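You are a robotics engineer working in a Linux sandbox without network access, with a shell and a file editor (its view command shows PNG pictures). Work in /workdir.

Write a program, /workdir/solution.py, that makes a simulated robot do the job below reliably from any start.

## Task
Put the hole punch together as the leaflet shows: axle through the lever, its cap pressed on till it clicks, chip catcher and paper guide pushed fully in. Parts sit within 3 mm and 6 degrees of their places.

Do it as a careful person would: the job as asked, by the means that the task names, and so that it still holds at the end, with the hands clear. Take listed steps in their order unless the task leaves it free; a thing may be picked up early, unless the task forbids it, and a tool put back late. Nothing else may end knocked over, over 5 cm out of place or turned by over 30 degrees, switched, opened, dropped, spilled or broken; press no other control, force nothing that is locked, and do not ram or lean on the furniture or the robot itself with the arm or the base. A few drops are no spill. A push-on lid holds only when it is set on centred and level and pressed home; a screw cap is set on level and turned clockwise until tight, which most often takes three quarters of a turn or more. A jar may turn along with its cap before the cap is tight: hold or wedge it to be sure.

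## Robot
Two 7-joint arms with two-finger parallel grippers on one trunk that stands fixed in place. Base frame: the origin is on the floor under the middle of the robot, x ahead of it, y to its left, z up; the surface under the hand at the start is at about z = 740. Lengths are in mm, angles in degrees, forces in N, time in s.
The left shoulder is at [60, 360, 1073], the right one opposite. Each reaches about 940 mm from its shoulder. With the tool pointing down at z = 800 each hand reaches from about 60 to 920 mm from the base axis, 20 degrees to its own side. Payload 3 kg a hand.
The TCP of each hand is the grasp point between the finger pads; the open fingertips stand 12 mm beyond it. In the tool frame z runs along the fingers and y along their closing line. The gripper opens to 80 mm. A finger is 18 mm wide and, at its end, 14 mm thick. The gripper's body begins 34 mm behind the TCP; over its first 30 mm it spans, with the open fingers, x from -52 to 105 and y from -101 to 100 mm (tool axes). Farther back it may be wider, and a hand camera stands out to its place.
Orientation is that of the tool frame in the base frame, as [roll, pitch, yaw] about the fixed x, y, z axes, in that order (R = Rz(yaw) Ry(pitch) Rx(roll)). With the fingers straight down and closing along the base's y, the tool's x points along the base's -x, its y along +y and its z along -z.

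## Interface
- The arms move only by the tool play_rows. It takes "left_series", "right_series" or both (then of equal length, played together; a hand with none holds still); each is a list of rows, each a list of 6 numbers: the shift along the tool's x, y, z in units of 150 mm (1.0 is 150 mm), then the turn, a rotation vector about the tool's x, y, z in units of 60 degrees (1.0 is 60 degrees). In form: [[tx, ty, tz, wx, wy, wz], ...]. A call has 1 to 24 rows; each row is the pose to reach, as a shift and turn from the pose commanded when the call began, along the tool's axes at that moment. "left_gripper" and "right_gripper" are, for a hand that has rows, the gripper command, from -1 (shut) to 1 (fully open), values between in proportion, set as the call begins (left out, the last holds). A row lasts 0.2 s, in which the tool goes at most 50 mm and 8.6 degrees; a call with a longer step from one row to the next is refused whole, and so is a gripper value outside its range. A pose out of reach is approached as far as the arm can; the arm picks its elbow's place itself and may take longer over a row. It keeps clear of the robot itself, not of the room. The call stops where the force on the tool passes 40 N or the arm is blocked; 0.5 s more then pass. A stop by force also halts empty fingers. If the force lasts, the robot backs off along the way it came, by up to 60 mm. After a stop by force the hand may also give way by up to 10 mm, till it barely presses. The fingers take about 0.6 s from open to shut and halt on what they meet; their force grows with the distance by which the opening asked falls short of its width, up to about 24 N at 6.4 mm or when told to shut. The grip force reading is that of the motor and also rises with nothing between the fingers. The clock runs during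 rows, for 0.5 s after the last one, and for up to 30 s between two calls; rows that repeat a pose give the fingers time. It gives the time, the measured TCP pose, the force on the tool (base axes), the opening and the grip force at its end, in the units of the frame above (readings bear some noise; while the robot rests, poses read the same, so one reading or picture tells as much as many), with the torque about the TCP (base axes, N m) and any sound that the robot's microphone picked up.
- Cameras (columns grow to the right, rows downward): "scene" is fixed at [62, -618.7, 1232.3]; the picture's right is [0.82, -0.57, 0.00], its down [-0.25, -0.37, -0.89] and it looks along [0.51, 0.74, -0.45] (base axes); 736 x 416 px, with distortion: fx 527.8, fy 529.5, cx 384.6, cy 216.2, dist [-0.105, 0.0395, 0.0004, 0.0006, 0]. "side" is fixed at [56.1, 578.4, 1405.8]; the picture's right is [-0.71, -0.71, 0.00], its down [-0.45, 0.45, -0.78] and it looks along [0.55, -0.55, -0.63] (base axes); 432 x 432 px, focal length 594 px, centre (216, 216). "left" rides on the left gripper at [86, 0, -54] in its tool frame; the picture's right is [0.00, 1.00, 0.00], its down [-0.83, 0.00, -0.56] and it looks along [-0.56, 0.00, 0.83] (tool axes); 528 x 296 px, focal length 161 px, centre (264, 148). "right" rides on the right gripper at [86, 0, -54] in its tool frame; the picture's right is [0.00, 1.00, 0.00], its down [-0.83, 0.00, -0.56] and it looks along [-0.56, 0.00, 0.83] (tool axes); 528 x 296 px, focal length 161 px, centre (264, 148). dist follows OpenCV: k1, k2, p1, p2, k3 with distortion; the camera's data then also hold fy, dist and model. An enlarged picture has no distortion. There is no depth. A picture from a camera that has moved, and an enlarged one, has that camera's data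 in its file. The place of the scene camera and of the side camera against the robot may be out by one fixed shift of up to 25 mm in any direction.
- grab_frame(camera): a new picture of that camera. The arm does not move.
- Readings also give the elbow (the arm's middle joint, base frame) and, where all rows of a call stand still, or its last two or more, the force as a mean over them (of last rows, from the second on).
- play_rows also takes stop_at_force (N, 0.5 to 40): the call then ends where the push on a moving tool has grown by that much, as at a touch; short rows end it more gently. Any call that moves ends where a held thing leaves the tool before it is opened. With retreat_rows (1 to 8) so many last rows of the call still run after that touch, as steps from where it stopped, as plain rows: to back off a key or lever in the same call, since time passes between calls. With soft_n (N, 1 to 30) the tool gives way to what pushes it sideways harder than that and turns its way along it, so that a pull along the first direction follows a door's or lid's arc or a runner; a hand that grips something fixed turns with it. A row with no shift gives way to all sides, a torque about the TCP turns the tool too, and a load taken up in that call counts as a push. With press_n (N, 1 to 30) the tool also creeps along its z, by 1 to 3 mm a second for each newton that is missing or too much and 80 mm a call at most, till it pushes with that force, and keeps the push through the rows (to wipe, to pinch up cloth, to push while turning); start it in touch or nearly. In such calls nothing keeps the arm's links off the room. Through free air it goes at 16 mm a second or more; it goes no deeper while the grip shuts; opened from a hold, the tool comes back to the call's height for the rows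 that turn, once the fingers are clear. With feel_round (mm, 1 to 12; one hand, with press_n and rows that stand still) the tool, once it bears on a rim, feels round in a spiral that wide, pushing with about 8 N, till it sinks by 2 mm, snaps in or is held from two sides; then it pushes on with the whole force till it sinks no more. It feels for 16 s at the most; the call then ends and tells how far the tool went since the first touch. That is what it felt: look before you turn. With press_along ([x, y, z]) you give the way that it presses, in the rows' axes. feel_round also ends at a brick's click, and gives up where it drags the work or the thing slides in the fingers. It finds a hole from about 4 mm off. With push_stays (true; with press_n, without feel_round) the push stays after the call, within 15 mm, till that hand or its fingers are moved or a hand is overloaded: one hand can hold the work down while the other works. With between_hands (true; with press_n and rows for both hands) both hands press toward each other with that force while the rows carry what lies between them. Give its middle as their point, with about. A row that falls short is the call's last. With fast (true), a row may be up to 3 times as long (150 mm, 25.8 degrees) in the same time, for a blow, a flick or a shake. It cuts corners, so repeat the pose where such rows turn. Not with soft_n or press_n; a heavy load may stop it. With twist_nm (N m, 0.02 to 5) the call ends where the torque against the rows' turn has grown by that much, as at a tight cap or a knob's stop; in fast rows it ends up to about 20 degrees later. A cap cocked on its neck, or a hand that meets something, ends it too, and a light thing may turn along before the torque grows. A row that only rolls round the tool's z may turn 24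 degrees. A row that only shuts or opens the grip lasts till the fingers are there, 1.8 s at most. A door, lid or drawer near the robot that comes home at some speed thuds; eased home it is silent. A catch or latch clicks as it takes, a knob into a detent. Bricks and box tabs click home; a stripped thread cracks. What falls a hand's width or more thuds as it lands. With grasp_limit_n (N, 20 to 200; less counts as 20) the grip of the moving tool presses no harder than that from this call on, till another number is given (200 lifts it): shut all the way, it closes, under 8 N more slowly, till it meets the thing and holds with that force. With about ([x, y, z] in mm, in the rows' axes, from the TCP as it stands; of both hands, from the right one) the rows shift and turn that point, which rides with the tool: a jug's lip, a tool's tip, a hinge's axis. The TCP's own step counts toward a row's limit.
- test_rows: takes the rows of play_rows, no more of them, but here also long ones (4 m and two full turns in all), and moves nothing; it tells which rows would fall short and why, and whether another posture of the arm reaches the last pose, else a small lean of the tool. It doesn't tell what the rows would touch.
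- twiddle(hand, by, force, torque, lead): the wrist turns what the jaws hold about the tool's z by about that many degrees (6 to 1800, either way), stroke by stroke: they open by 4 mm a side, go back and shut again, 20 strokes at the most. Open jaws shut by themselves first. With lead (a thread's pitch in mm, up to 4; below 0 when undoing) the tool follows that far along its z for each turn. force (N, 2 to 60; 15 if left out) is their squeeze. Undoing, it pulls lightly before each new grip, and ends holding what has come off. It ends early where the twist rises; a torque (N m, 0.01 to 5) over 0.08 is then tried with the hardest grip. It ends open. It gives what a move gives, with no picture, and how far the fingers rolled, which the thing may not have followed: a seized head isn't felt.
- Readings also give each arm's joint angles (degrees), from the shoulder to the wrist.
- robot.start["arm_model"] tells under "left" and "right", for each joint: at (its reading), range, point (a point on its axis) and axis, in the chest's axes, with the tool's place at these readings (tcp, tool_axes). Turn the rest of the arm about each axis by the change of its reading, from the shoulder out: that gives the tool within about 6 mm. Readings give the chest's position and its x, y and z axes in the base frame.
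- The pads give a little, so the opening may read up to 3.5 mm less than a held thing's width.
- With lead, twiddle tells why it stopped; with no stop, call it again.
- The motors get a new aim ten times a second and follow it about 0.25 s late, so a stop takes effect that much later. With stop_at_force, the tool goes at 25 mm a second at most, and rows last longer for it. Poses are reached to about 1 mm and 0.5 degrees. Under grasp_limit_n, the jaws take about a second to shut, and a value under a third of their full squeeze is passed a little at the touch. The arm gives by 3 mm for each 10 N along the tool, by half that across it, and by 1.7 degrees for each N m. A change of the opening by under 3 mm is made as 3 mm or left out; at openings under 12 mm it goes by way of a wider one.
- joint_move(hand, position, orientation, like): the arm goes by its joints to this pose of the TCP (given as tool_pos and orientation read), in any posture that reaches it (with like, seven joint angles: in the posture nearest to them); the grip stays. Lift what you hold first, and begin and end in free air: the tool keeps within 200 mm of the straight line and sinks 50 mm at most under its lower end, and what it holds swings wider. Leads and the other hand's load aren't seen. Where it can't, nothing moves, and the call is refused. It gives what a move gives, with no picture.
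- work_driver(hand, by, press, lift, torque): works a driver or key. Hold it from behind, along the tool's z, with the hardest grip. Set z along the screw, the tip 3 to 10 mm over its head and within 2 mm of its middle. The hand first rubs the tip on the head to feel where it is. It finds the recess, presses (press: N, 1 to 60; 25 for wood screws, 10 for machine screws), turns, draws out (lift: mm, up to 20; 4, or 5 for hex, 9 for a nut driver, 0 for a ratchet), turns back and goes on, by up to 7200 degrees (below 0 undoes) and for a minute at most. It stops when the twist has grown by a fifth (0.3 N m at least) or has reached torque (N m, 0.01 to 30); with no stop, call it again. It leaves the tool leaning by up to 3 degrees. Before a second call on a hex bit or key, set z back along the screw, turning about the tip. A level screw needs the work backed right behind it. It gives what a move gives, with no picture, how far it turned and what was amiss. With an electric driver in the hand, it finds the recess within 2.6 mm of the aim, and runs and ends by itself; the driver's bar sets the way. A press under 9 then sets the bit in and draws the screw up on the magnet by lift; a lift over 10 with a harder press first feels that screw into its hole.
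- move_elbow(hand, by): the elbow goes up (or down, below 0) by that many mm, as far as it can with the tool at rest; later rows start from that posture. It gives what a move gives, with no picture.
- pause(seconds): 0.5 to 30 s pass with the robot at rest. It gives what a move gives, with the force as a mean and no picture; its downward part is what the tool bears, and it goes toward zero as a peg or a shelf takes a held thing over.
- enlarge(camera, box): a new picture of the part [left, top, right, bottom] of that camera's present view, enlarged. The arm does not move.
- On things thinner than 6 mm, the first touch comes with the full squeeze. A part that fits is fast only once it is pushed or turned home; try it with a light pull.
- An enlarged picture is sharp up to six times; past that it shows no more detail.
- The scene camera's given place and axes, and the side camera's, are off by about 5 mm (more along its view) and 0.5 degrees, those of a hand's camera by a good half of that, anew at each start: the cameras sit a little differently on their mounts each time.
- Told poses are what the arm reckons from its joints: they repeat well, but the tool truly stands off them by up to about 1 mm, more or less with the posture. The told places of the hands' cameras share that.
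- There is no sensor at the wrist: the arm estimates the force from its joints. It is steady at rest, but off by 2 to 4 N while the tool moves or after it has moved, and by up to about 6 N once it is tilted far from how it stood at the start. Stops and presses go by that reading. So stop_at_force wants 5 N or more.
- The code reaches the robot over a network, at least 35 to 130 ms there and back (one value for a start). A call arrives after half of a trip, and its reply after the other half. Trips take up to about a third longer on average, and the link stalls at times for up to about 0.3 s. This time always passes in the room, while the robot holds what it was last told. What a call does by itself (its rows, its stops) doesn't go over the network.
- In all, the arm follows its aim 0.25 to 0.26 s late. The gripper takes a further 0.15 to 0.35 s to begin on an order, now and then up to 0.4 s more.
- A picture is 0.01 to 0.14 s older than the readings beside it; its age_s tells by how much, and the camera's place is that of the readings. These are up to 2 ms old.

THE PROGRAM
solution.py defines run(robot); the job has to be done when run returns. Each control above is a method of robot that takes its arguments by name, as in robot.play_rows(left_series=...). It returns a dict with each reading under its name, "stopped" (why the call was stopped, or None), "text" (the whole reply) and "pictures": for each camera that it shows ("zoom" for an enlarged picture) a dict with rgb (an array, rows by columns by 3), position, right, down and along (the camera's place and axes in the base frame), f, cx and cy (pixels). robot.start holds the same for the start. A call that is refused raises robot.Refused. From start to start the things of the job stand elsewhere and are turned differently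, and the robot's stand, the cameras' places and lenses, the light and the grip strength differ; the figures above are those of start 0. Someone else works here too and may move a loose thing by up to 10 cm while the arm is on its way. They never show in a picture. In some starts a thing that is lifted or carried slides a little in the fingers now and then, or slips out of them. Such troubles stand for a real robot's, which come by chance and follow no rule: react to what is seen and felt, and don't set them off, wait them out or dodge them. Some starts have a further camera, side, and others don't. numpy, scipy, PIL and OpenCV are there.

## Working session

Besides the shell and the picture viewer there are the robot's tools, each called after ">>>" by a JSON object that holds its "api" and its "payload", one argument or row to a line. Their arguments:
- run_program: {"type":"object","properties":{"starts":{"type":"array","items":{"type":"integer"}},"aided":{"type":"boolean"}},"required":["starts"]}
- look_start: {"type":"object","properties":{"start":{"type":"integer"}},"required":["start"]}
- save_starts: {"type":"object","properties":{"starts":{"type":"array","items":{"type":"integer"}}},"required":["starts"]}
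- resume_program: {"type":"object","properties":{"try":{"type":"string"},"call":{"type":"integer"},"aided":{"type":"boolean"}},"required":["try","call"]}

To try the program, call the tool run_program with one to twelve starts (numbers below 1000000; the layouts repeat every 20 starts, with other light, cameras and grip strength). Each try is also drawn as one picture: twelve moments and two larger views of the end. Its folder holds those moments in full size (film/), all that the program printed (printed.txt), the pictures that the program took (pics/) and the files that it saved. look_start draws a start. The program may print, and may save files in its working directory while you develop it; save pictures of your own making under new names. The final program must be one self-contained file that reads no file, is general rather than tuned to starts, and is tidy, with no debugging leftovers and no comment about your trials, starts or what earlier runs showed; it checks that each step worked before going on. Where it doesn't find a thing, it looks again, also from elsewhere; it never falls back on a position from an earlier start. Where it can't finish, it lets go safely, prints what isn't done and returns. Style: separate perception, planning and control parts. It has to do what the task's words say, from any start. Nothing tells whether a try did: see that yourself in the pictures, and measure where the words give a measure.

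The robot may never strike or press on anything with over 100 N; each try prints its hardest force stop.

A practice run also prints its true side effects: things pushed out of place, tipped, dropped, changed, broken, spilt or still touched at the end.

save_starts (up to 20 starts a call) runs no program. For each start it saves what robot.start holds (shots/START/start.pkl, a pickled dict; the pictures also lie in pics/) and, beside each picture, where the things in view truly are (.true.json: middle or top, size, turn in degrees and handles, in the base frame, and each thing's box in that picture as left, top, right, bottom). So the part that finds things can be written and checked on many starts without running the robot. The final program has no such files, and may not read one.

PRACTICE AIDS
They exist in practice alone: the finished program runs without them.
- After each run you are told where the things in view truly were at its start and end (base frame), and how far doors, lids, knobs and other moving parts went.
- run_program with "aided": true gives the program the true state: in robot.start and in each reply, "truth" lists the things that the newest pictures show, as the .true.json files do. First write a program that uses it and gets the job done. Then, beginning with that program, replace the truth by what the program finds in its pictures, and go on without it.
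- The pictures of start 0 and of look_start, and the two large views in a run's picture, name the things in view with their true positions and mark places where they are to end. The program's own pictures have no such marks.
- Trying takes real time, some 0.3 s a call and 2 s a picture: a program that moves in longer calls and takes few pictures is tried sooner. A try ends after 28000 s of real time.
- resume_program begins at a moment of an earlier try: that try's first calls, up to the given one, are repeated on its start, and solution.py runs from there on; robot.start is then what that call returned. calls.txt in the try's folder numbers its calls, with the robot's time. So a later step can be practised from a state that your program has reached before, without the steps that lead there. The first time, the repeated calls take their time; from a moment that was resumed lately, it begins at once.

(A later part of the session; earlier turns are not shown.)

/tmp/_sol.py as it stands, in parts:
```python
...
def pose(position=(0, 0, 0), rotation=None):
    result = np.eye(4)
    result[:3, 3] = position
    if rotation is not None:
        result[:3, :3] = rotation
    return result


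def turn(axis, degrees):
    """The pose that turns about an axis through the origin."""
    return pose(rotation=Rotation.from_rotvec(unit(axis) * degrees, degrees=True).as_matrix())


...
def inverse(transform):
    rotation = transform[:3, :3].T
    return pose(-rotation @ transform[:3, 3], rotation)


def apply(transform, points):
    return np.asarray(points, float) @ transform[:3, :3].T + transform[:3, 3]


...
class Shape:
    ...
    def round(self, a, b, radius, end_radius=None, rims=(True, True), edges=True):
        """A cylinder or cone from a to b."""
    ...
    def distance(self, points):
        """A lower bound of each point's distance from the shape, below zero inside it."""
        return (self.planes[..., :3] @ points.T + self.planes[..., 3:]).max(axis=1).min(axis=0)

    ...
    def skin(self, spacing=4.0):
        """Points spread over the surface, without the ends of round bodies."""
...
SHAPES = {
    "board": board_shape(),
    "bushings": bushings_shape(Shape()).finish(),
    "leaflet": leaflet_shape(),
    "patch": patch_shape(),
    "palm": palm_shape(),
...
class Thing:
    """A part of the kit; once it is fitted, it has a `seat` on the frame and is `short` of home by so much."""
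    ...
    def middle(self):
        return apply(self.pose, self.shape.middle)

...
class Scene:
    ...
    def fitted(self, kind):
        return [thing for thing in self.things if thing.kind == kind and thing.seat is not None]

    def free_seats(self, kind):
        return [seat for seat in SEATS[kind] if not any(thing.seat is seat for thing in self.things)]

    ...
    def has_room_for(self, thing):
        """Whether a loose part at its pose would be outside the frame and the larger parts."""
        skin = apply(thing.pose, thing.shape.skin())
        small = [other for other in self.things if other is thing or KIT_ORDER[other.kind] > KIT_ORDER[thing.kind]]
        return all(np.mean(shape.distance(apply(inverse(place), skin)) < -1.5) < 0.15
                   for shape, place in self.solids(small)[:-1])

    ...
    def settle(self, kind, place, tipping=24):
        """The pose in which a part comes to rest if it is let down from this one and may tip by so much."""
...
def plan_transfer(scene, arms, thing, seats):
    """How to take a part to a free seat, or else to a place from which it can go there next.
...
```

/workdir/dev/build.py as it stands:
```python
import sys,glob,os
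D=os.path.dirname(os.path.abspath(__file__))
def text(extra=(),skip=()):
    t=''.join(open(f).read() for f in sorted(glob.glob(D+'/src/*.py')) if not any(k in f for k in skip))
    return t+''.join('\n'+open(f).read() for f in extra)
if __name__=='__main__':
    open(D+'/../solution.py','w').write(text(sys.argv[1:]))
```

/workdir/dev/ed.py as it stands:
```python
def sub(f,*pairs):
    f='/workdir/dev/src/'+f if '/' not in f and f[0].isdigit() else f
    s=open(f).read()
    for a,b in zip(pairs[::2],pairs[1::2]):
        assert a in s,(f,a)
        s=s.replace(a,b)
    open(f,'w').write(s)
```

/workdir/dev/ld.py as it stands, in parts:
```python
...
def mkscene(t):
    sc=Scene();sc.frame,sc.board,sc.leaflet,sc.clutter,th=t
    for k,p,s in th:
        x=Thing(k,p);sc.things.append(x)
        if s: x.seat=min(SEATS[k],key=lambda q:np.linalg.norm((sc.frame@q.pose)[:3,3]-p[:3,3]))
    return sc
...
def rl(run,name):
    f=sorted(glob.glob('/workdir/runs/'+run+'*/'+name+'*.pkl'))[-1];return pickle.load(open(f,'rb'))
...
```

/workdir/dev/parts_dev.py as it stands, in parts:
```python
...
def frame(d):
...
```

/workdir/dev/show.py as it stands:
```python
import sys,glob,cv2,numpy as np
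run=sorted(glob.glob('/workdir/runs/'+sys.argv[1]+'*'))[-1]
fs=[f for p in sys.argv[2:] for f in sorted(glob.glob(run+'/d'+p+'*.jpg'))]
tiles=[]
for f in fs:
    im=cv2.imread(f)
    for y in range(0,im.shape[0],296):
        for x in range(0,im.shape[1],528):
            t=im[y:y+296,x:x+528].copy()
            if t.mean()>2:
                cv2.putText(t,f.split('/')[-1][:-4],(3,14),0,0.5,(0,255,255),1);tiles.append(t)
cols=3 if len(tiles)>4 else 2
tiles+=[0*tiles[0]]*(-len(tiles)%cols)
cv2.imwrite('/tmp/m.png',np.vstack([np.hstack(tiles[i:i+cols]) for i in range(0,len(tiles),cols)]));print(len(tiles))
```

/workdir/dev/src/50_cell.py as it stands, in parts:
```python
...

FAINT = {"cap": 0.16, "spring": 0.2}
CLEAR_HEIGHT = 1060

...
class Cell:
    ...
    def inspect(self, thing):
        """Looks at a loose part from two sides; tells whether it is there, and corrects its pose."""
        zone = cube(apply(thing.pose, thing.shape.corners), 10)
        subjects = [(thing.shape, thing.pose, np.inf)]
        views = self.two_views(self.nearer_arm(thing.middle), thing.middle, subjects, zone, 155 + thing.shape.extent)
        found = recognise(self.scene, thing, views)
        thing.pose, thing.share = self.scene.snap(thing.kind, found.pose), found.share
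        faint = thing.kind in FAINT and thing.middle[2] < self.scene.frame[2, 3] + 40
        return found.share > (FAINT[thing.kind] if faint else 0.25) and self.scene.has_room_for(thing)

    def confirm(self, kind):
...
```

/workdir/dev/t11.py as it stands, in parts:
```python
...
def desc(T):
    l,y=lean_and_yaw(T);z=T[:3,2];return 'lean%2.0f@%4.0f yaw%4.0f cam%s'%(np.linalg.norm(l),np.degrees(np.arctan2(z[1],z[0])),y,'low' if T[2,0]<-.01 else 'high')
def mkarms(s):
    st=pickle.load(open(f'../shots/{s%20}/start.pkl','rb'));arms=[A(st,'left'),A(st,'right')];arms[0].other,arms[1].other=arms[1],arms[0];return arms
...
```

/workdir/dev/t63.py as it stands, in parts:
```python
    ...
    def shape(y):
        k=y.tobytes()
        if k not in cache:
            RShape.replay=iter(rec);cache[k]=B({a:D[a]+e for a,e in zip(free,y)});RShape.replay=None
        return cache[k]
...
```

```bash
cd /workdir/dev; export OMP_NUM_THREADS=1 OPENBLAS_NUM_THREADS=1; python3 - <<'E'
from ed import sub
sub('50_cell.py','FAINT = {"cap": 0.16, "spring": 0.2}\n','LEAST_SHARES = {"cap": (0.16, 0.25), "spring": (0.23, 0.29)}\n',
'''        faint = thing.kind in FAINT and thing.middle[2] < self.scene.frame[2, 3] + 40
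        return found.share > (FAINT[thing.kind] if faint else 0.25) and self.scene.has_room_for(thing)
''','''        low_down, high_up = LEAST_SHARES.get(thing.kind, (0.25, 0.25))
        least = low_down if thing.middle[2] < self.scene.frame[2, 3] + 40 else high_up
        return found.share > least and self.scene.has_room_for(thing)
''')
E
cat src/32_clearance.py src/36_routes.py; cat t15.py; sed -n 1,30p t11.py; python3 show.py 037_start204 464
```

```text
# ======================================================================================================================
# Planning: clearance
# ======================================================================================================================

STILL = np.zeros((1, 3))


class Terrain:
    """The heights of everything on the table, also widened by several margins."""

    MARGINS = (1, 3, 7, 18)
    SIZE = np.array([1000, 1400])
    FINGER_COSTS = np.array([np.inf, 0.8, 0.25, 0, 0])
    PALM_COSTS = np.array([np.inf, np.inf, 0.8, 0.25, 0])
    PALM = np.vstack([SHAPES["palm"].skin(9.0), SHAPES["camera"].skin(7.0)])

    def __init__(self, scene, without=()):
        self.origin = np.round(scene.board[:2, 3] - self.SIZE / 2)
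        self.heights = np.full(self.SIZE, scene.table, np.float32)
        np.maximum.at(self.heights, self.cells(scene.clutter), scene.clutter[:, 2])
        self.heights = cv2.dilate(self.heights, np.ones((15, 15)))
        self.heap = self.heights.copy()
        np.maximum.at(self.heights, self.cells(scene.bumps), scene.bumps[:, 2])
        for shape, place in scene.surroundings() + scene.solids(without):
            self.add(shape, place @ pose(-6 * X) if shape is SHAPES["leaflet"] else place)
        discs = [cv2.getStructuringElement(cv2.MORPH_ELLIPSE, (2 * margin + 1,) * 2) for margin in self.MARGINS]
        self.widened = np.dstack([cv2.dilate(self.heights, disc) for disc in discs])

    def cells(self, points):
        return tuple(np.moveaxis(np.clip(points[..., :2] - self.origin + 0.5, 0, self.SIZE - 1).astype(int), -1, 0))

    def add(self, shape, place):
        for planes, rings in zip(shape.planes @ inverse(place), shape.rings):
            rows, columns = (slice(c.min(), c.max() + 1) for c in self.cells(apply(place, np.vstack(rings))))
            x, y = np.ogrid[rows, columns]
            a, b, c, d = np.unique(planes, axis=0).T[..., None, None]
            c = np.where(np.abs(c) < 1e-4, 1e-4, c)
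            levels = -(a * (x + self.origin[0]) + b * (y + self.origin[1]) + d) / c
            top, bottom = np.where(c > 0, levels, np.inf).min(axis=0), np.where(c < 0, levels, -np.inf).max(axis=0)
            self.heights[rows, columns] = np.maximum(self.heights[rows, columns], np.where(top > bottom, top, 0))

    def room(self, points, shifts=STILL):
        """For each shift of the points, how many of the margins they keep from everything."""
        near = points[points[:, 2] + shifts[:, 2].min() < self.widened[self.cells(points)][:, -1]]
        moved = near + shifts[:, None]
        return (moved[..., 2:] > self.widened[self.cells(moved)]).all(axis=1).sum(axis=1)

    def heap_hides(self, points, eye):
        sights = np.linspace(points, eye, 10)[2:]
        return (sights[..., 2] < self.heap[self.cells(sights)]).any(axis=0)

    def hand_costs(self, tool, opening, shifts=STILL):
        """How tight it is for the hand at each shift of a pose; infinite where it would touch."""
        fingers = apply(tool, fingers_shape(round(opening)).skin(5.0))
        return (self.FINGER_COSTS[self.room(fingers - 1.2 * Z, shifts)]
                + self.PALM_COSTS[self.room(apply(tool, self.PALM) - 4 * Z, shifts)])

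    def flat_spots(self, radius, near, count):
        """Places with nothing round them within the radius, the nearest to a point first."""
        steps = cv2.morphologyEx(self.heights, cv2.MORPH_GRADIENT, np.ones((3, 3))) > 0.3
        free = cv2.distanceTransform((~steps).astype(np.uint8), cv2.DIST_L2, 5)[::10, ::10]
        spots = np.argwhere(free > radius) * 10 + self.origin
        for _ in range(count):
            spot = spots[np.linalg.norm(spots - near, axis=1).argmin()]
            yield np.r_[spot, self.heights[self.cells(spot)]]
            spots = spots[np.linalg.norm(spots - spot, axis=1) > 80]


def arm_gaps(arm, angles, other_balls, terrain):
    """For each posture, how far the arm keeps from the other arm's balls and its forearm from the things."""
    (balls, radii), (others, other_radii) = arm.kinematics.balls(angles, arm.load), other_balls
    apart = np.linalg.norm(balls[:, :, None] - others.reshape(-1, 3), axis=3)
    apart -= radii[:, None] + np.tile(other_radii, len(others))
    links = len(Kinematics.ARM_BALLS)
    rims = balls[:, :links, None] + radii[:links, None, None] * np.array([-Z, X - 0.5 * Z, Y - 0.5 * Z, -Y - 0.5 * Z])
    above = rims[..., 2] - terrain.widened[terrain.cells(rims)][..., -1]
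    return np.minimum(apart.min(axis=(1, 2)), above.min(axis=(1, 2)))


def reach_costs(arm, tools, terrain, other_balls=None, least_gap=12):
    """How awkward each tool pose is for the arm; the other arm is parked unless its balls are given."""
    angles, strain = arm.kinematics.postures(tools)
    gaps = arm_gaps(arm, angles, other_balls or arm.other.kinematics.balls(arm.other.parked), terrain)
    leans = np.degrees(np.arccos(np.clip(-tools[:, 2, 2], -1, 1)))
    crowding = np.where(gaps < least_gap, np.inf, 3 * np.maximum(1 - gaps / (least_gap + 70), 0) ** 2)
    for old in arm.shunned:
        strain = strain + 5 * np.exp(-np.sum(((tools - old)[:, :3] / (0.5, 0.5, 0.5, 80)) ** 2, axis=(1, 2)))
    return strain + crowding + 0.5 * (leans / 60) ** 2


# ======================================================================================================================
# Planning: viewpoints, pushes and routes
# ======================================================================================================================

WRIST = np.array([0, 0, -215, 1.0])
WALL_OPENING = 50


def plan_views(arm, terrain, focus, subjects, blockers, taken, way, distances):
    """The tool poses from which the arm's camera sees the subjects from a new direction, the best first.

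    A subject is a shape, its pose, and how far beyond its edge nearest to the focus the others count. `taken` are
    earlier camera places; a direction counts little as new where it differs along the way only.
    """
    tools = []
    for yaw, elevation, distance in itertools.product(range(0, 360, 20), (20, 35, 50, 65, 82), distances):
        tool = hand_pose((0, 0, 0), yaw, 48 - elevation)
        tools.append(shifted(tool, focus - apply(tool @ MOUNT, distance * unit((0, -0.14, 1)))))
    tools = np.array(tools)
    wrists, other_wrist = tools[:, :3] @ WRIST, arm.other.tool[:3] @ WRIST
    crossing = np.maximum(1 - arm.side * (wrists[:, 1] - other_wrist[1]) / 200, 0)
    for least_gap in (55, 35, 15):
        costs = 0.6 * reach_costs(arm, tools, terrain, arm.other.balls(), least_gap) + crossing ** 2
        if np.isfinite(costs).sum() >= 8:
            break
    for i in np.flatnonzero(np.isfinite(costs)):
        eye = apply(tools[i], MOUNT[:3, 3])
        costs[i] += terrain.hand_costs(shifted(tools[i], -15 * Z), arm.opening)[0]
        costs[i] += 0.6 * np.log(np.linalg.norm(eye - focus))
        for old in taken:
            sights = (np.array([eye, old]) - focus) @ (np.eye(3) - 0.8 * np.outer(way, way))
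            costs[i] -= 0.8 * np.log(0.06 + np.sin(np.radians(angle_between(*sights))) ** 2)
        for subject in subjects if np.isfinite(costs[i]) else ():
            costs[i] -= np.log(0.01 + visibility(eye, focus, terrain, blockers, *subject))
    return tools[costs.argsort()[:np.isfinite(costs).sum()]]


def visibility(eye, focus, terrain, blockers, shape, place, radius):
    """The share of a shape's edges near the focus that is seen from the eye."""
    apart = np.linalg.norm(apply(place, shape.points) - focus, axis=1)
    near = np.flatnonzero(apart < apart.min() + radius)
    near, local = near[::len(near) // 90 + 1], apply(inverse(place), eye)
    points = shape.edge_points(local, near)
    placed = apply(place, points)
    seen = ~(shape.hides(points, local) | hidden(placed, eye, blockers, shape) | terrain.heap_hides(placed, eye))
    return np.mean(seen * np.linalg.norm(np.cross(shape.tangents[near], unit(points - local)), axis=1))


def plan_touch(arm, terrain, point, direction, opening, other_balls):
    """The tool pose whose fingertips bear on a point of an upright face, pushing along a level direction."""
    heading = np.degrees(np.arctan2(direction[1], direction[0]))
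    tools = []
    for tilt, side, rise in itertools.product((20, 30, 40, 50, 60), (1, -1), (0, 3)):
        tool = hand_pose((0, 0, 0), heading + 90 - 90 * side, side * tilt)
        tools.append(shifted(tool, point + rise * Z - apply(tool, (-9 * side, 0, 12))))
    costs = reach_costs(arm, np.array(tools), terrain, other_balls) + np.tile([0, 0.3], len(tools) // 2)
    costs += [terrain.hand_costs(shifted(tool, -4 * direction), opening)[0] for tool in tools]
    return tools[costs.argmin()] if np.isfinite(costs.min()) else None


def roomiest_shift(scene, arms, thing):
    """The shift of the frame, away from a part beside it, after which the part can be gripped best; or None."""
    frame, offset = scene.frame, apply(inverse(scene.frame), thing.middle)[:2]
    away = frame[:3, :2] @ (np.clip(offset, (-75, -61), (75, 61)) - offset)
    own_costs, options = np.array([family.costs for family in grasps_of(thing.kind)]), []
    for distance in (42, 32, 24, 18, 14, 10, -10) if 0 < np.linalg.norm(away) < 70 else ():
        scene.move_frame(shifted(frame, distance * unit(away)))
        if gap(scene.frame, scene.first_frame)[0] < 45 and all(other.seat or scene.has_room_for(other) for other in scene.things):
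            terrain, origins = Terrain(scene, [thing]), equivalents(thing.kind, thing.pose)
            cost = min((own_costs + rate_holds(arm, terrain, thing.kind, origins)[0]).min() for arm in arms)
            options += [(cost + abs(distance) / 100, distance * unit(away))] * int(distance > 0 or np.isfinite(cost))
    scene.move_frame(frame)
    return min(options, key=lambda option: option[0])[1] if options else None


def plan_drag(scene, arms, thing):
    """The arm, the tool pose on the frame's back wall and the shift that make room round a part; or None."""
    shift, terrain = roomiest_shift(scene, arms, thing), Terrain(scene)
    tools = np.array([scene.frame @ hand_pose((57.5, 0, 68), yaw, tilt) for yaw in (-90, 90) for tilt in (-15, 0, 15)])
    costs = np.array([reach_costs(arm, tools, terrain) for arm in arms])
    costs += [terrain.hand_costs(tool, WALL_OPENING)[0] for tool in tools]
    arm, tool = np.unravel_index(costs.argmin(), costs.shape)
    return (arms[arm], tools[tool], shift) if shift is not None and np.isfinite(costs.min()) else None


def joint_route(arm, angles, target):
    """Poses that lead to the target by way of an even turn of all joints to these angles."""
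    stops = [arm.tool, *arm.kinematics.forward(np.linspace(arm.angles, angles, 9)[1:-1])[0], target]
    return [step for start, end in zip(stops, stops[1:]) for step in between(start, end)]


def plan_route(arm, terrain, target, margin=25):
    """Poses that lead to the target: up, across at the least height that is clear, and down; None if there are none.

    The way keeps the margin from the other arm, or as much as its ends do, if need be by a bend to the arm's side.
    """
    goal = arm.kinematics.postures(target[None])[0][0]
    margin = min(margin, arm_gaps(arm, np.array([arm.angles, goal]), arm.other.balls(), terrain).min() - 3)
    (lean, yaw), (last_lean, last_yaw) = lean_and_yaw(arm.tool), lean_and_yaw(target)
    swung = [lean_and_yaw(tool)[1] for tool in arm.kinematics.forward(np.linspace(arm.angles, goal, 12))[0]]
    last_yaw += 360 * round((np.unwrap([yaw] + swung, period=360)[-1] - last_yaw) / 360)
    start, end = arm.tool[:3, 3], target[:3, 3]
    outline = [terrain.PALM, fingers_shape(round(arm.opening)).skin(5.0)]
    outline = np.vstack(outline + ([apply(arm.load.pose, arm.load.shape.skin(7.0))] if arm.load else []))
    heights = np.arange(min(start[2], end[2]), 1250, 20)
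    for bend, height in sorted(itertools.product((0, 70, 160), heights), key=sum):
        first, last = (np.r_[point[:2], max(point[2], height)] for point in (start, end))
        steps = max((np.linalg.norm(end - start) + np.pi * bend) / (34 if arm.load else 45),
                    (abs(last_yaw - yaw) + np.linalg.norm(last_lean - lean)) / 7)
        way = [pose(first + t * (last - first) + np.sin(np.pi * t) * bend * arm.side * Y)
               @ nudge(np.r_[0, 0, 0, lean + t * (last_lean - lean)]) @ hand_pose((0, 0, 0), yaw + t * (last_yaw - yaw))
               for t in np.linspace(0, 1, int(steps) + 2)]
        if any(terrain.room(apply(tool, outline) - 10 * Z)[0] < len(terrain.MARGINS) for tool in way):
            continue
        poses = between(arm.tool, way[0], 30) + way[1:] + between(way[-1], target, 30)
        angles, reached = arm.kinematics.solve(np.array(poses), np.linspace(arm.angles, goal, len(poses)), 25)
        stretched = angles[:, 3].min() < min(arm.angles[3], goal[3], 38) - 3
        if reached.mean() > 0.85 and not stretched and arm_gaps(arm, angles, arm.other.balls(), terrain).min() > margin:
            return poses
    return None
from t11 import *
scn,kind,p=rl(sys.argv[1],sys.argv[2]);sc=mkscene(scn)
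th=min(sc.loose(kind),key=lambda t:np.abs(t.pose-p).sum());legs(sc,mkarms(int(sys.argv[1].split('start')[1])),th)
from ld import *
import time,sys
class A:
    def __init__(s,st,h):
        s.hand=h;s.side=1 if h=='left' else -1;s.kinematics=Kinematics(st,h);s.load=None;s.opening=30;s.shunned=[]
        s.tool=hand_pose((430,s.side*440,1100),-s.side*25,-15);s.parked=s.angles=s.kinematics.postures(s.tool[None])[0][0]
def desc(T):
    l,y=lean_and_yaw(T);z=T[:3,2];return 'lean%2.0f@%4.0f yaw%4.0f cam%s'%(np.linalg.norm(l),np.degrees(np.arctan2(z[1],z[0])),y,'low' if T[2,0]<-.01 else 'high')
def mkarms(s):
    st=pickle.load(open(f'../shots/{s%20}/start.pkl','rb'));arms=[A(st,'left'),A(st,'right')];arms[0].other,arms[1].other=arms[1],arms[0];return arms
def load(s):
    sc=Scene();sc.frame,sc.board,sc.leaflet,sc.clutter,th=pickle.load(open(f'scene{s}.pkl','rb'));sc.things=[Thing(*t) for t in th]
    return sc,mkarms(s)
def legs(sc,arms,th):
    kind=th.kind;seats=[q for q in SEATS[kind] if not any(q is t.seat for t in sc.fitted(kind))]
    th.pose=sc.snap(kind,th.pose)
    for leg in range(3):
        t0=time.time();p=plan_transfer(sc,arms,th,seats)
        if p is None: print(kind,'NO PLAN',th.middle-sc.frame[:3,3],th.pose[:3,0]);break
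        if p.goal is None:
            print('   pinch w %.1f'%p.width,p.grasp[:3,3],p.grasp[:3,1],'roll %.0f'%np.degrees(np.arcsin((p.origin@p.grasp)[2,1])));sc.things.remove(th);p.arm.load=Body(th.shape,inverse(p.grasp),None,p.arm.hand);p.arm.opening=p.width;p.goal=plan_rest(sc,p.arm,kind)@inverse(p.grasp);p.arm.load=None;sc.things.append(th)
        print('%-7s %-5s %.1f'%(kind,p.arm.hand,p.cost),np.round(th.middle-sc.frame[:3,3]),'ax%.1f'%th.pose[2,0],'|',desc(p.origin@p.grasp),'|',desc(p.goal@p.grasp),'| g',p.grasp[:3,3],'short %d'%p.short if p.seat else 'STAGE %s'%np.round(p.goal[:3,3]),'%.0fs'%(time.time()-t0))
        th.pose=p.goal
        if p.seat: break
    th.seat=(p.seat if p and p.seat else seats[0]);sc.move_frame(sc.frame)
if __name__=='__main__':
  for s in map(int,sys.argv[1:]):
    sc,arms=load(s);print('==',s,sc.frame[:3,3])
    for kind in 'spring spring pin pin lever axle cap catcher guide'.split():
        if sc.loose(kind): legs(sc,arms,sc.loose(kind)[0])
2
```

View /tmp/m.png

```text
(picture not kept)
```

```bash
cd /workdir/dev; sed -n 60,170p src/12_parts.py; cat src/40_arm.py
```

```text
    shape.box((12.9, 52.1), (-53.9, 53.9), (-3.8, 11.6))
    shape.loft(section(52.1, 17, 0, 10), section(100.8, 17, 13.3, 22.2, 2.5))
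    shape.loft(section(100.8, 18.3, 14.5, 22.4, 2.5), section(137, 18.3, 24, 31.8, 2.5))
    for side in (-1, 1):
        shape.circle((0, side * 53.9, 0), Y, 4.5)
    return shape.finish()


def catcher_shape():
    shape = Shape(2.5)
    shape.loft(section(0, 12.5, 0, 11), section(3.6, 15.3, 0, 11))
    shape.box((3.6, 5.5), (-15.3, 15.3), (0, 11))
    shape.box((5.5, 112.2), (-13.3, 13.3), (0, 2))
    shape.box((112.2, 115.2), (-15.3, 15.3), (0, 11))
    for side in (-1, 1):
        shape.box((5.5, 112.2), (side * 13.3, side * 15.3), (0, 11))
    shape.box((115.2, 130.7), (-15, 15), (-0.5, 25.7))
    return shape.finish()


def guide_shape():
    shape = Shape(2.5)
    shape.loft(section(0.2, 4, 0, 10.7), section(4.2, 6.5, 0, 10.7))
    shape.box((4.2, 131), (-6.5, 6.5), (0, 10.7))
    shape.box((131, 144.2), (-10.7, 10.7), (-0.5, 27.5))
    return shape.finish()


def bushings_shape(shape):
    for y in (-19.3, -66.5):
        shape.round((-100, y, 0), (-100, y, 20), 9, edges=False)
    return shape


def board_shape():
    """The kit's board with its pegs, bushings and rests."""
    shape = bushings_shape(Shape(6.0))
    shape.box((-130, 130), (-290, 290), (-BOARD_THICKNESS, 0))
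    for y in (28.5, 76):
        shape.round((-100, y, 0), (-100, y, 7.5), 3, edges=False)
    shape.box((20, 101), (176, 186.5), (0, 7.5), edges=False)
    for y in (-129.5, -209.5):
        for x, height in (((96, 100), 19), ((100, 109), 14.3), ((109, 113), 19)):
            shape.box(x, (y - 7, y + 7), (0, height), edges=False)
    shape.box((-33.5, -6.5), (-261.3, -247.6), (0, 5), edges=False)
    for x in (-33.5, -10.5):
        shape.box((x, x + 4), (-261.3, -247.6), (5, 8), edges=False)
    return shape.finish()


def leaflet_shape():
    """The leaning card, with its origin at the middle of its foot."""
    shape = Shape(12.0)
    shape.loft(section(0, 211, 0, 262, 0) + np.outer((0, 0, 151, 151), X), section(190, 211, 0, 262), edges=False)
    shape.outline(shape.rings[0][0] + 4 * Z)
    return shape.finish()


def patch_shape():
    """A piece of the ground, for planning views of it."""
    shape = Shape(8.0)
    for radius in (12, 28):
        shape.circle((0, 0, 3), Z, radius)
    return shape.finish()


@functools.cache
def fingers_shape(opening):
    shape = Shape()
    for side in (-1, 1):
        shape.box((-9, 9), side * (opening / 2 + np.array([0, 14])), (-7, 12), edges=False)
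        shape.box((-11, 11), side * (opening / 2 + np.array([5, 27])), (-34, -7), edges=False)
    return shape.finish()


def palm_shape():
    """The gripper's body and the wrist, in the tool's frame."""
    shape = Shape()
    shape.box((-20, 20), (-102, 102), (-60, -34), edges=False)
    shape.box((-20, 28), (-102, 102), (-110, -60), edges=False)
    shape.box((-52, -20), (-18, 18), (-86, -47), edges=False)
    shape.round((0, 0, -110), (0, 0, -265), 46, 60, edges=False)
    return shape.finish()


def camera_shape():
    shape = Shape()
    shape.box((76, 110), (-12, 12), (-82, -48), edges=False)
    shape.box((28, 90), (-8, 8), (-100, -74), edges=False)
    return shape.finish()


BOARD_THICKNESS = 8.0

SHAPES = {
    "board": board_shape(),
    "bushings": bushings_shape(Shape()).finish(),
    "leaflet": leaflet_shape(),
    "patch": patch_shape(),
    "palm": palm_shape(),
    "camera": camera_shape(),
    "frame": frame_shape(),
    "spring": spring_shape(),
    "pin": headed_rod_shape(2.85, 47.7, 7.85, 9.6, 0.3, 1.5),
    "lever": lever_shape(),
    "axle": headed_rod_shape(3.85, 147.4, 8.9, 15.0, 1.0, 2.0),
    "cap": cap_shape(),
    "catcher": catcher_shape(),
    "guide": guide_shape(),
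}



# ======================================================================================================================
# Control: one arm
# ======================================================================================================================

ROWS = 24
RELIEF = 0.4


class Setback(Exception):
    """Something did not go as planned."""


class Arm:
    """An arm with its gripper and camera.

    `load` is the body that it holds, `way_out` the pose by which it leaves, and `shunned` are poses that it did not reach.
    """

    def __init__(self, robot, hand):
        self.robot, self.hand = robot, hand
        self.side = 1 if hand == "left" else -1
        self.kinematics = Kinematics(robot.start, hand)
        self.home = hand_pose((430, self.side * 440, 1100), -self.side * 25, -15)
        self.parked = self.kinematics.postures(self.home[None])[0][0]
        self.mount, self.station, self.shunned = MOUNT, object(), []
        self.load = self.way_out = self.other = None
        self.read(robot.start)

    def read(self, reply):
        rotation = Rotation.from_euler("xyz", reply[self.hand + "_orientation"], degrees=True).as_matrix()
        self.tool = pose(reply[self.hand + "_tool_pos"], rotation)
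        self.angles = np.array(reply[self.hand + "_joint angles"], float)
        self.opening = reply[self.hand + "_gripper_width"]
        self.force = np.array(reply[self.hand + "_force"], float)

    def call(self, control, **arguments):
        """Runs one of the robot's controls; returns why it was stopped, if it was."""
        try:
            self.reply = control(**arguments)
        except self.robot.Refused as refusal:
            raise Setback(f"a move was refused: {refusal}") from refusal
        for arm in (self, self.other):
            arm.read(self.reply)
        return self.reply["stopped"]

    def series(self, poses):
        return {self.hand + "_series": [(as_six(inverse(self.tool) @ p) / np.repeat([150, 60], 3)).tolist() for p in poses]}

    def play(self, poses, **options):
        """Moves through poses, as far as the arm keeps up with them; returns why it was stopped, if it was."""
        for first in range(0, len(poses), ROWS):
            distance, angle = gap(self.tool, poses[first])
            if distance > 49.5 or angle > 8.5:
                break
            stopped = self.call(self.robot.play_rows, **self.series(poses[first:first + ROWS]), **options)
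            if stopped:
                return stopped
        return None

    def press(self, shift, other_shift, force):
        """Moves both hands at once until one of them pushes with the force, and eases off; tells whether it clicked."""
        def move(shares, shifts, **options):
            for arm, offset in zip((self, self.other), shifts):
                options |= arm.series([shifted(arm.tool, share * offset) for share in shares])
            self.call(self.robot.play_rows, **options)

        move(np.arange(1, ROWS + 1) / ROWS, (shift, other_shift), stop_at_force=force)
        clicked = self.clicked()
        for _ in range(3):
            squeeze = (self.other.force - self.force) @ unit(shift) / 2
            if squeeze > 6:
                move((0.5, 1), np.outer((-1, 1), RELIEF * squeeze * unit(shift)))
                clicked = clicked or self.clicked()
        return clicked

    def clicked(self):
        return any(sound in str(self.reply.get("heard")) for sound in ("snap", "click"))

    def line(self, target, step=30.0, **options):
        return self.play(between(self.tool, target, step, step / 4) + [target], **options)

    def shift(self, offset, step=30.0, **options):
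        return self.line(shifted(self.tool, offset), step, **options)

    def reach(self, target, step=10.0, **options):
        """Moves straight to a pose nearby and takes up what is left of the way."""
        stopped = self.line(target, step, **options)
        for _ in range(2):
            distance, angle = gap(self.tool, target)
            if not stopped and distance + 2 * angle > 0.6:
                stopped = self.line(target, step, **options)
        return stopped

    def withdraw(self):
        """Backs out of a tight place, if it is in one."""
        way_out, self.way_out = self.way_out, None
        if way_out is not None:
            self.line(way_out, 8)

    def raise_elbow(self):
        """Brings the elbow back up if it has swung far to one side."""
        for _ in range(3):
            if 45 < abs(self.angles[2]) < 135 and abs(self.angles[1]) > 20:
                self.call(self.robot.move_elbow, hand=self.hand, by=300)

    def is_cramped(self):
        """Whether the wrist has flipped over and is at the end of its range."""
        return self.angles[5] < self.kinematics.low[5] + 10

    def straighten(self):
        """Goes home by its joints and takes up the usual posture again; if that is refused, it tries in short legs."""
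        self.station = object()
        for legs in (1, 6):
            postures = np.linspace(self.angles, self.parked, legs + 1)[1:]
            with contextlib.suppress(Setback):
                for posture, tool in zip(postures, self.kinematics.forward(postures)[0]):
                    self.call(self.robot.joint_move, hand=self.hand, position=tool[:3, 3].tolist(), like=posture.tolist(),
                              orientation=Rotation.from_matrix(tool[:3, :3]).as_euler("xyz", degrees=True).tolist())
                return

    def jaws(self, opening):
        self.play([self.tool] * 3, **{self.hand + "_gripper": float(np.clip(opening / 40 - 1, -1, 1))})

    def balls(self):
        return self.kinematics.balls(self.angles, self.load)

    def solids(self):
        """The hand's shapes and poses, with its load."""
        opening = round(self.opening)
        return [(fingers_shape(opening), self.tool), (SHAPES["palm"], self.tool)] + (
            [(self.load.shape, self.tool @ self.load.pose)] if self.load else [])

    def enlargement(self, centre, zoom):
        half = np.round(WIDE_SIZE / zoom / 2)
        centre = np.round(np.clip(centre, half, WIDE_SIZE - half))
        box = [int(v) for v in np.r_[centre - half, centre + half]]
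        return self.robot.enlarge(camera=self.hand, box=box)["pictures"]["zoom"]

    def mosaic(self, rows):
        """One sharp picture from a pair of enlargements at each of these rows of the camera's view."""
        return stitch([self.enlargement((column, row), 4) for row in rows for column in (204, 324)])

    def framing(self, points):
        """The middle and the zoom of the largest enlargement that shows these points."""
        local = apply(inverse(self.tool @ self.mount), points)
        pixels = np.clip(WIDE_SIZE / 2 + WIDE_FOCAL * local[:, :2] / np.maximum(local[:, 2:], 20), 0, WIDE_SIZE)
        zoom = np.min(WIDE_SIZE / (np.ptp(pixels, axis=0) + 4))
        return (pixels.min(axis=0) + pixels.max(axis=0)) / 2, np.clip(zoom, 1.2, 6)

    def view(self, picture, blockers=()):
        tools = {arm.hand: arm.tool for arm in (self, self.other)}
        blockers = list(blockers) + self.solids() + self.other.solids() + [(SHAPES["camera"], self.other.tool)]
        return View(picture, self.tool @ self.mount, tools, self.station, blockers)

    def wide_view(self):
        return self.view(self.robot.grab_frame(camera=self.hand)["pictures"][self.hand])

    def calibrate(self):
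        """Finds the camera's true pose on the tool from pictures of the fingers."""
        shots = []
        for opening, zoom in ((14, 4.0), (80, 2.3)):
            self.jaws(opening)
            self.play([self.tool] * 3)
            shots.append((View(self.enlargement((264, 218), zoom), np.eye(4)), self.opening))
        self.mount = fit_mount(shots)
```

```bash
cd /workdir/dev; export OMP_NUM_THREADS=1 OPENBLAS_NUM_THREADS=1; python3 build.py >/dev/null; cat > t73.py <<'E'
from t11 import *
def cases(kind,n,seed=0,xr=(-15,36)):
    scn,_,p=rl('037_start204','p464');rng=np.random.default_rng(seed);out=[]
    while len(out)<n:
        sc=mkscene(scn);sc.things=[t for t in sc.things if t.seat or t.kind!='pin']
        if kind=='spring': sc.things=[t for t in sc.things if not(t.seat and t.kind=='pin')];sc.things.remove(sc.fitted('spring')[0])
        m=np.array([rng.uniform(*xr),rng.uniform(-30,30),40])
        place=sc.frame@pose(m)@turn(Z,rng.uniform(0,360))@pose(-SHAPES[kind].middle)
        place=sc.settle(kind,place,10 if kind=='pin' else 0);t=Thing(kind,place)
        sk=apply(inverse(sc.frame)@place,t.shape.skin(1.5))
        if sk[:,2].max()>38.5 or SHAPES['frame'].distance(sk[sk[:,2]>25]).min()<0: continue
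        sc.things.append(t);out.append((sc,t))
    return out
if __name__=='__main__':
  kind=sys.argv[1];arms=mkarms(4);ok=0
  for sc,t in cases(kind,int(sys.argv[2])):
    t0=time.time();p=plan_transfer(sc,arms,t,sc.free_seats(kind));ok+=p is not None
    print(kind,apply(inverse(sc.frame),t.middle)[:2].round(),t.pose[:2,0].round(1),p and '%.1f %s %s'%(p.cost,'pinch' if p.goal is None else '',desc(p.origin@p.grasp)),'%.0fs'%(time.time()-t0),flush=True)
  print(kind,ok)
E
(timeout 500 python3 t73.py pin 24 > /tmp/a0.txt &  timeout 500 python3 t73.py spring 24 > /tmp/a1.txt; wait); cat /tmp/a0.txt /tmp/a1.txt
```

```text
pin [-14.  19.] [ 0.8 -0.5] 1.7 pinch lean 0@ 157 yaw 150 camhigh 8s
pin [16. 14.] [-1.  -0.3] 3.1  lean49@  16 yaw-164 camhigh 1s
pin [ 0. -5.] [1.  0.2] 1.8 pinch lean 0@-164 yaw-165 camhigh 8s
pin [22.  2.] [-0.4  0.9] None 9s
pin [3. 4.] [-0.4  0.9] 7.5 pinch lean12@  -0 yaw 180 camhigh 9s
pin [ 15. -10.] [-0.8  0.6] 4.5 pinch lean14@  15 yaw 105 camhigh 8s
pin [-11.  20.] [ 0.2 -1. ] 3.1 pinch lean 0@  14 yaw  -0 camhigh 8s
pin [  6. -18.] [0.8 0.5] None 9s
pin [-5. 27.] [-0.7  0.7] 3.8  lean15@ -49 yaw -49 camlow 1s
pin [-10.   8.] [ 0.9 -0.4] 3.7 pinch lean 0@ 170 yaw 165 camhigh 8s
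pin [7. 7.] [ 1. -0.] 2.4 pinch lean 0@  -1 yaw  -0 camhigh 7s
pin [10.  2.] [ 0.2 -1. ] None 8s
pin [-7. 28.] [ 0.8 -0.6] 2.6 pinch lean 0@ 143 yaw 135 camhigh 8s
pin [27. -1.] [0.1 1. ] None 8s
pin [13. -3.] [ 0.9 -0.4] None 8s
pin [-13.  13.] [1.  0.1] 1.6 pinch lean 0@ 179 yaw 180 camhigh 7s
pin [ 3. -4.] [ 1.  -0.2] 4.4 pinch lean 0@-180 yaw 180 camhigh 9s
pin [-0.  5.] [-0.9 -0.3] 2.3  lean15@  19 yaw  19 camlow 1s
pin [-14.  -8.] [0.9 0.5] 1.5 pinch lean 0@  28 yaw  30 camhigh 8s
pin [-12.  -7.] [-0.9  0.4] 2.4  lean49@ -25 yaw 155 camhigh 1s
pin [ 14. -18.] [-1.  -0.2] 3.3  lean 4@   9 yaw-171 camhigh 6s
pin [15.  6.] [ 1.  -0.2] None 8s
pin [-11.  -0.] [-0. -1.] 3.3 pinch lean40@ -30 yaw 150 camhigh 7s
pin [-6. -7.] [0.9 0.4] 2.2 pinch lean 0@-178 yaw-165 camhigh 8s
pin 18
spring [ 17. -14.] [1.  0.3] None 44s
spring [-14.  19.] [ 0.9 -0.5] 2.2  lean11@ -32 yaw 148 camhigh 40s
spring [16. 14.] [-1.  -0.3] None 44s
spring [-6. 22.] [-1.  -0.3] 2.5  lean22@  15 yaw  15 camlow 5s
spring [ 0. -5.] [1.  0.2] 2.2 pinch lean 0@ 180 yaw 180 camhigh 41s
spring [-9. 10.] [-0.6 -0.8] 1.0 pinch lean12@  -0 yaw  -0 camlow 41s
spring [16. -7.] [ 1. -0.] None 43s
spring [20. -7.] [0.7 0.7] None 43s
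spring [22.  2.] [-0.4  0.9] None 44s
spring [3. 4.] [-0.4  0.9] 6.3 pinch lean18@ -70 yaw-119 camlow 45s
spring [ 15. -10.] [-0.8  0.6] None 43s
spring [-11.  20.] [ 0.2 -1. ] 1.5  lean11@  13 yaw  13 camlow 38s
```

```bash
cd /workdir/dev; export OMP_NUM_THREADS=1 OPENBLAS_NUM_THREADS=1; grep -n "def hand_pose" -A6 src/00_geometry.py; grep -n "def between" -A10 src/00_geometry.py; grep -n "def distance" -A8 src/10_shapes.py; grep -n "def skin" -A22 src/10_shapes.py; sed -n 1,25p src/00_geometry.py
```

```text
90:def hand_pose(position, yaw=0.0, tilt=0.0):
91-    """A tool pose: straight down, tilted away from the camera's side, then turned about the vertical."""
92-    return pose(position) @ turn(Z, yaw) @ turn(Y, 180 - tilt)
93-
94-
95-def lean_and_yaw(tool):
96-    """Splits a tool's rotation into a lean from straight down (a rotation vector) and a turn about the vertical."""
102:def between(start, end, step=40.0, degrees=7.5):
103-    """Poses along the straight way from start (left out) to end."""
104-    six = as_six(inverse(start) @ end)
105-    count = max(1, int(np.ceil(max(np.linalg.norm(six[:3]) / step, np.linalg.norm(six[3:]) / degrees))))
106-    return [start @ nudge(six * i / count) for i in range(1, count + 1)]
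107-
103:    def distance(self, points):
104-        """A lower bound of each point's distance from the shape, below zero inside it."""
105-        return (self.planes[..., :3] @ points.T + self.planes[..., 3:]).max(axis=1).min(axis=0)
106-
107-    def heights(self, points, inset):
108-        """The height of the upright solids that each point lies over by more than the inset."""
109-        tops = np.array([max(near[:, 2].max(), far[:, 2].max()) for near, far in self.rings])
110-        walls = np.abs(self.planes[..., 2:3]) < 0.1
111-        over = np.where(walls, self.planes[..., :2] @ points[:, :2].T + self.planes[..., 3:], -np.inf).max(axis=1) < -inset
135:    def skin(self, spacing=4.0):
136-        """Points spread over the surface, without the ends of round bodies."""
137-        patches = []
138-        for near, far in self.rings:
139-            patches += [(near[i - 1], near[i], far[i - 1], far[i]) for i in range(len(near))]
140-            if len(near) == 4:
141-                patches += [ring[[0, 1, 3, 2]] for ring in (near, far)]
142-        points = []
143-        for a, b, c, d in patches:
144-            s = np.linspace(0, 1, self.count(max(np.linalg.norm(b - a), np.linalg.norm(d - c)), spacing) + 1)
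145-            t = np.linspace(0, 1, self.count(max(np.linalg.norm(c - a), np.linalg.norm(d - b)), spacing) + 1)
146-            s, t = (m.reshape(-1, 1) for m in np.meshgrid(s, t))
147-            points.append((1 - t) * (a + s * (b - a)) + t * (c + s * (d - c)))
148-        points = np.vstack([self.corners] + points)
149-        return points[np.unique(np.round(points / (0.7 * spacing)), axis=0, return_index=True)[1]]
150-
"""Assembles a two-hole punch with two arms.

The file has five parts: geometry, shapes, perception, planning and control, followed by the job's steps.
Lengths are in mm and angles in degrees; a pose is a 4 x 4 matrix.
"""
import contextlib
import copy
import dataclasses
import functools
import itertools
import operator

import cv2
import numpy as np
from scipy.spatial.transform import Rotation

# ======================================================================================================================
# Geometry
# ======================================================================================================================

X, Y, Z = np.eye(3)


def unit(v):
    v = np.asarray(v, float)
```

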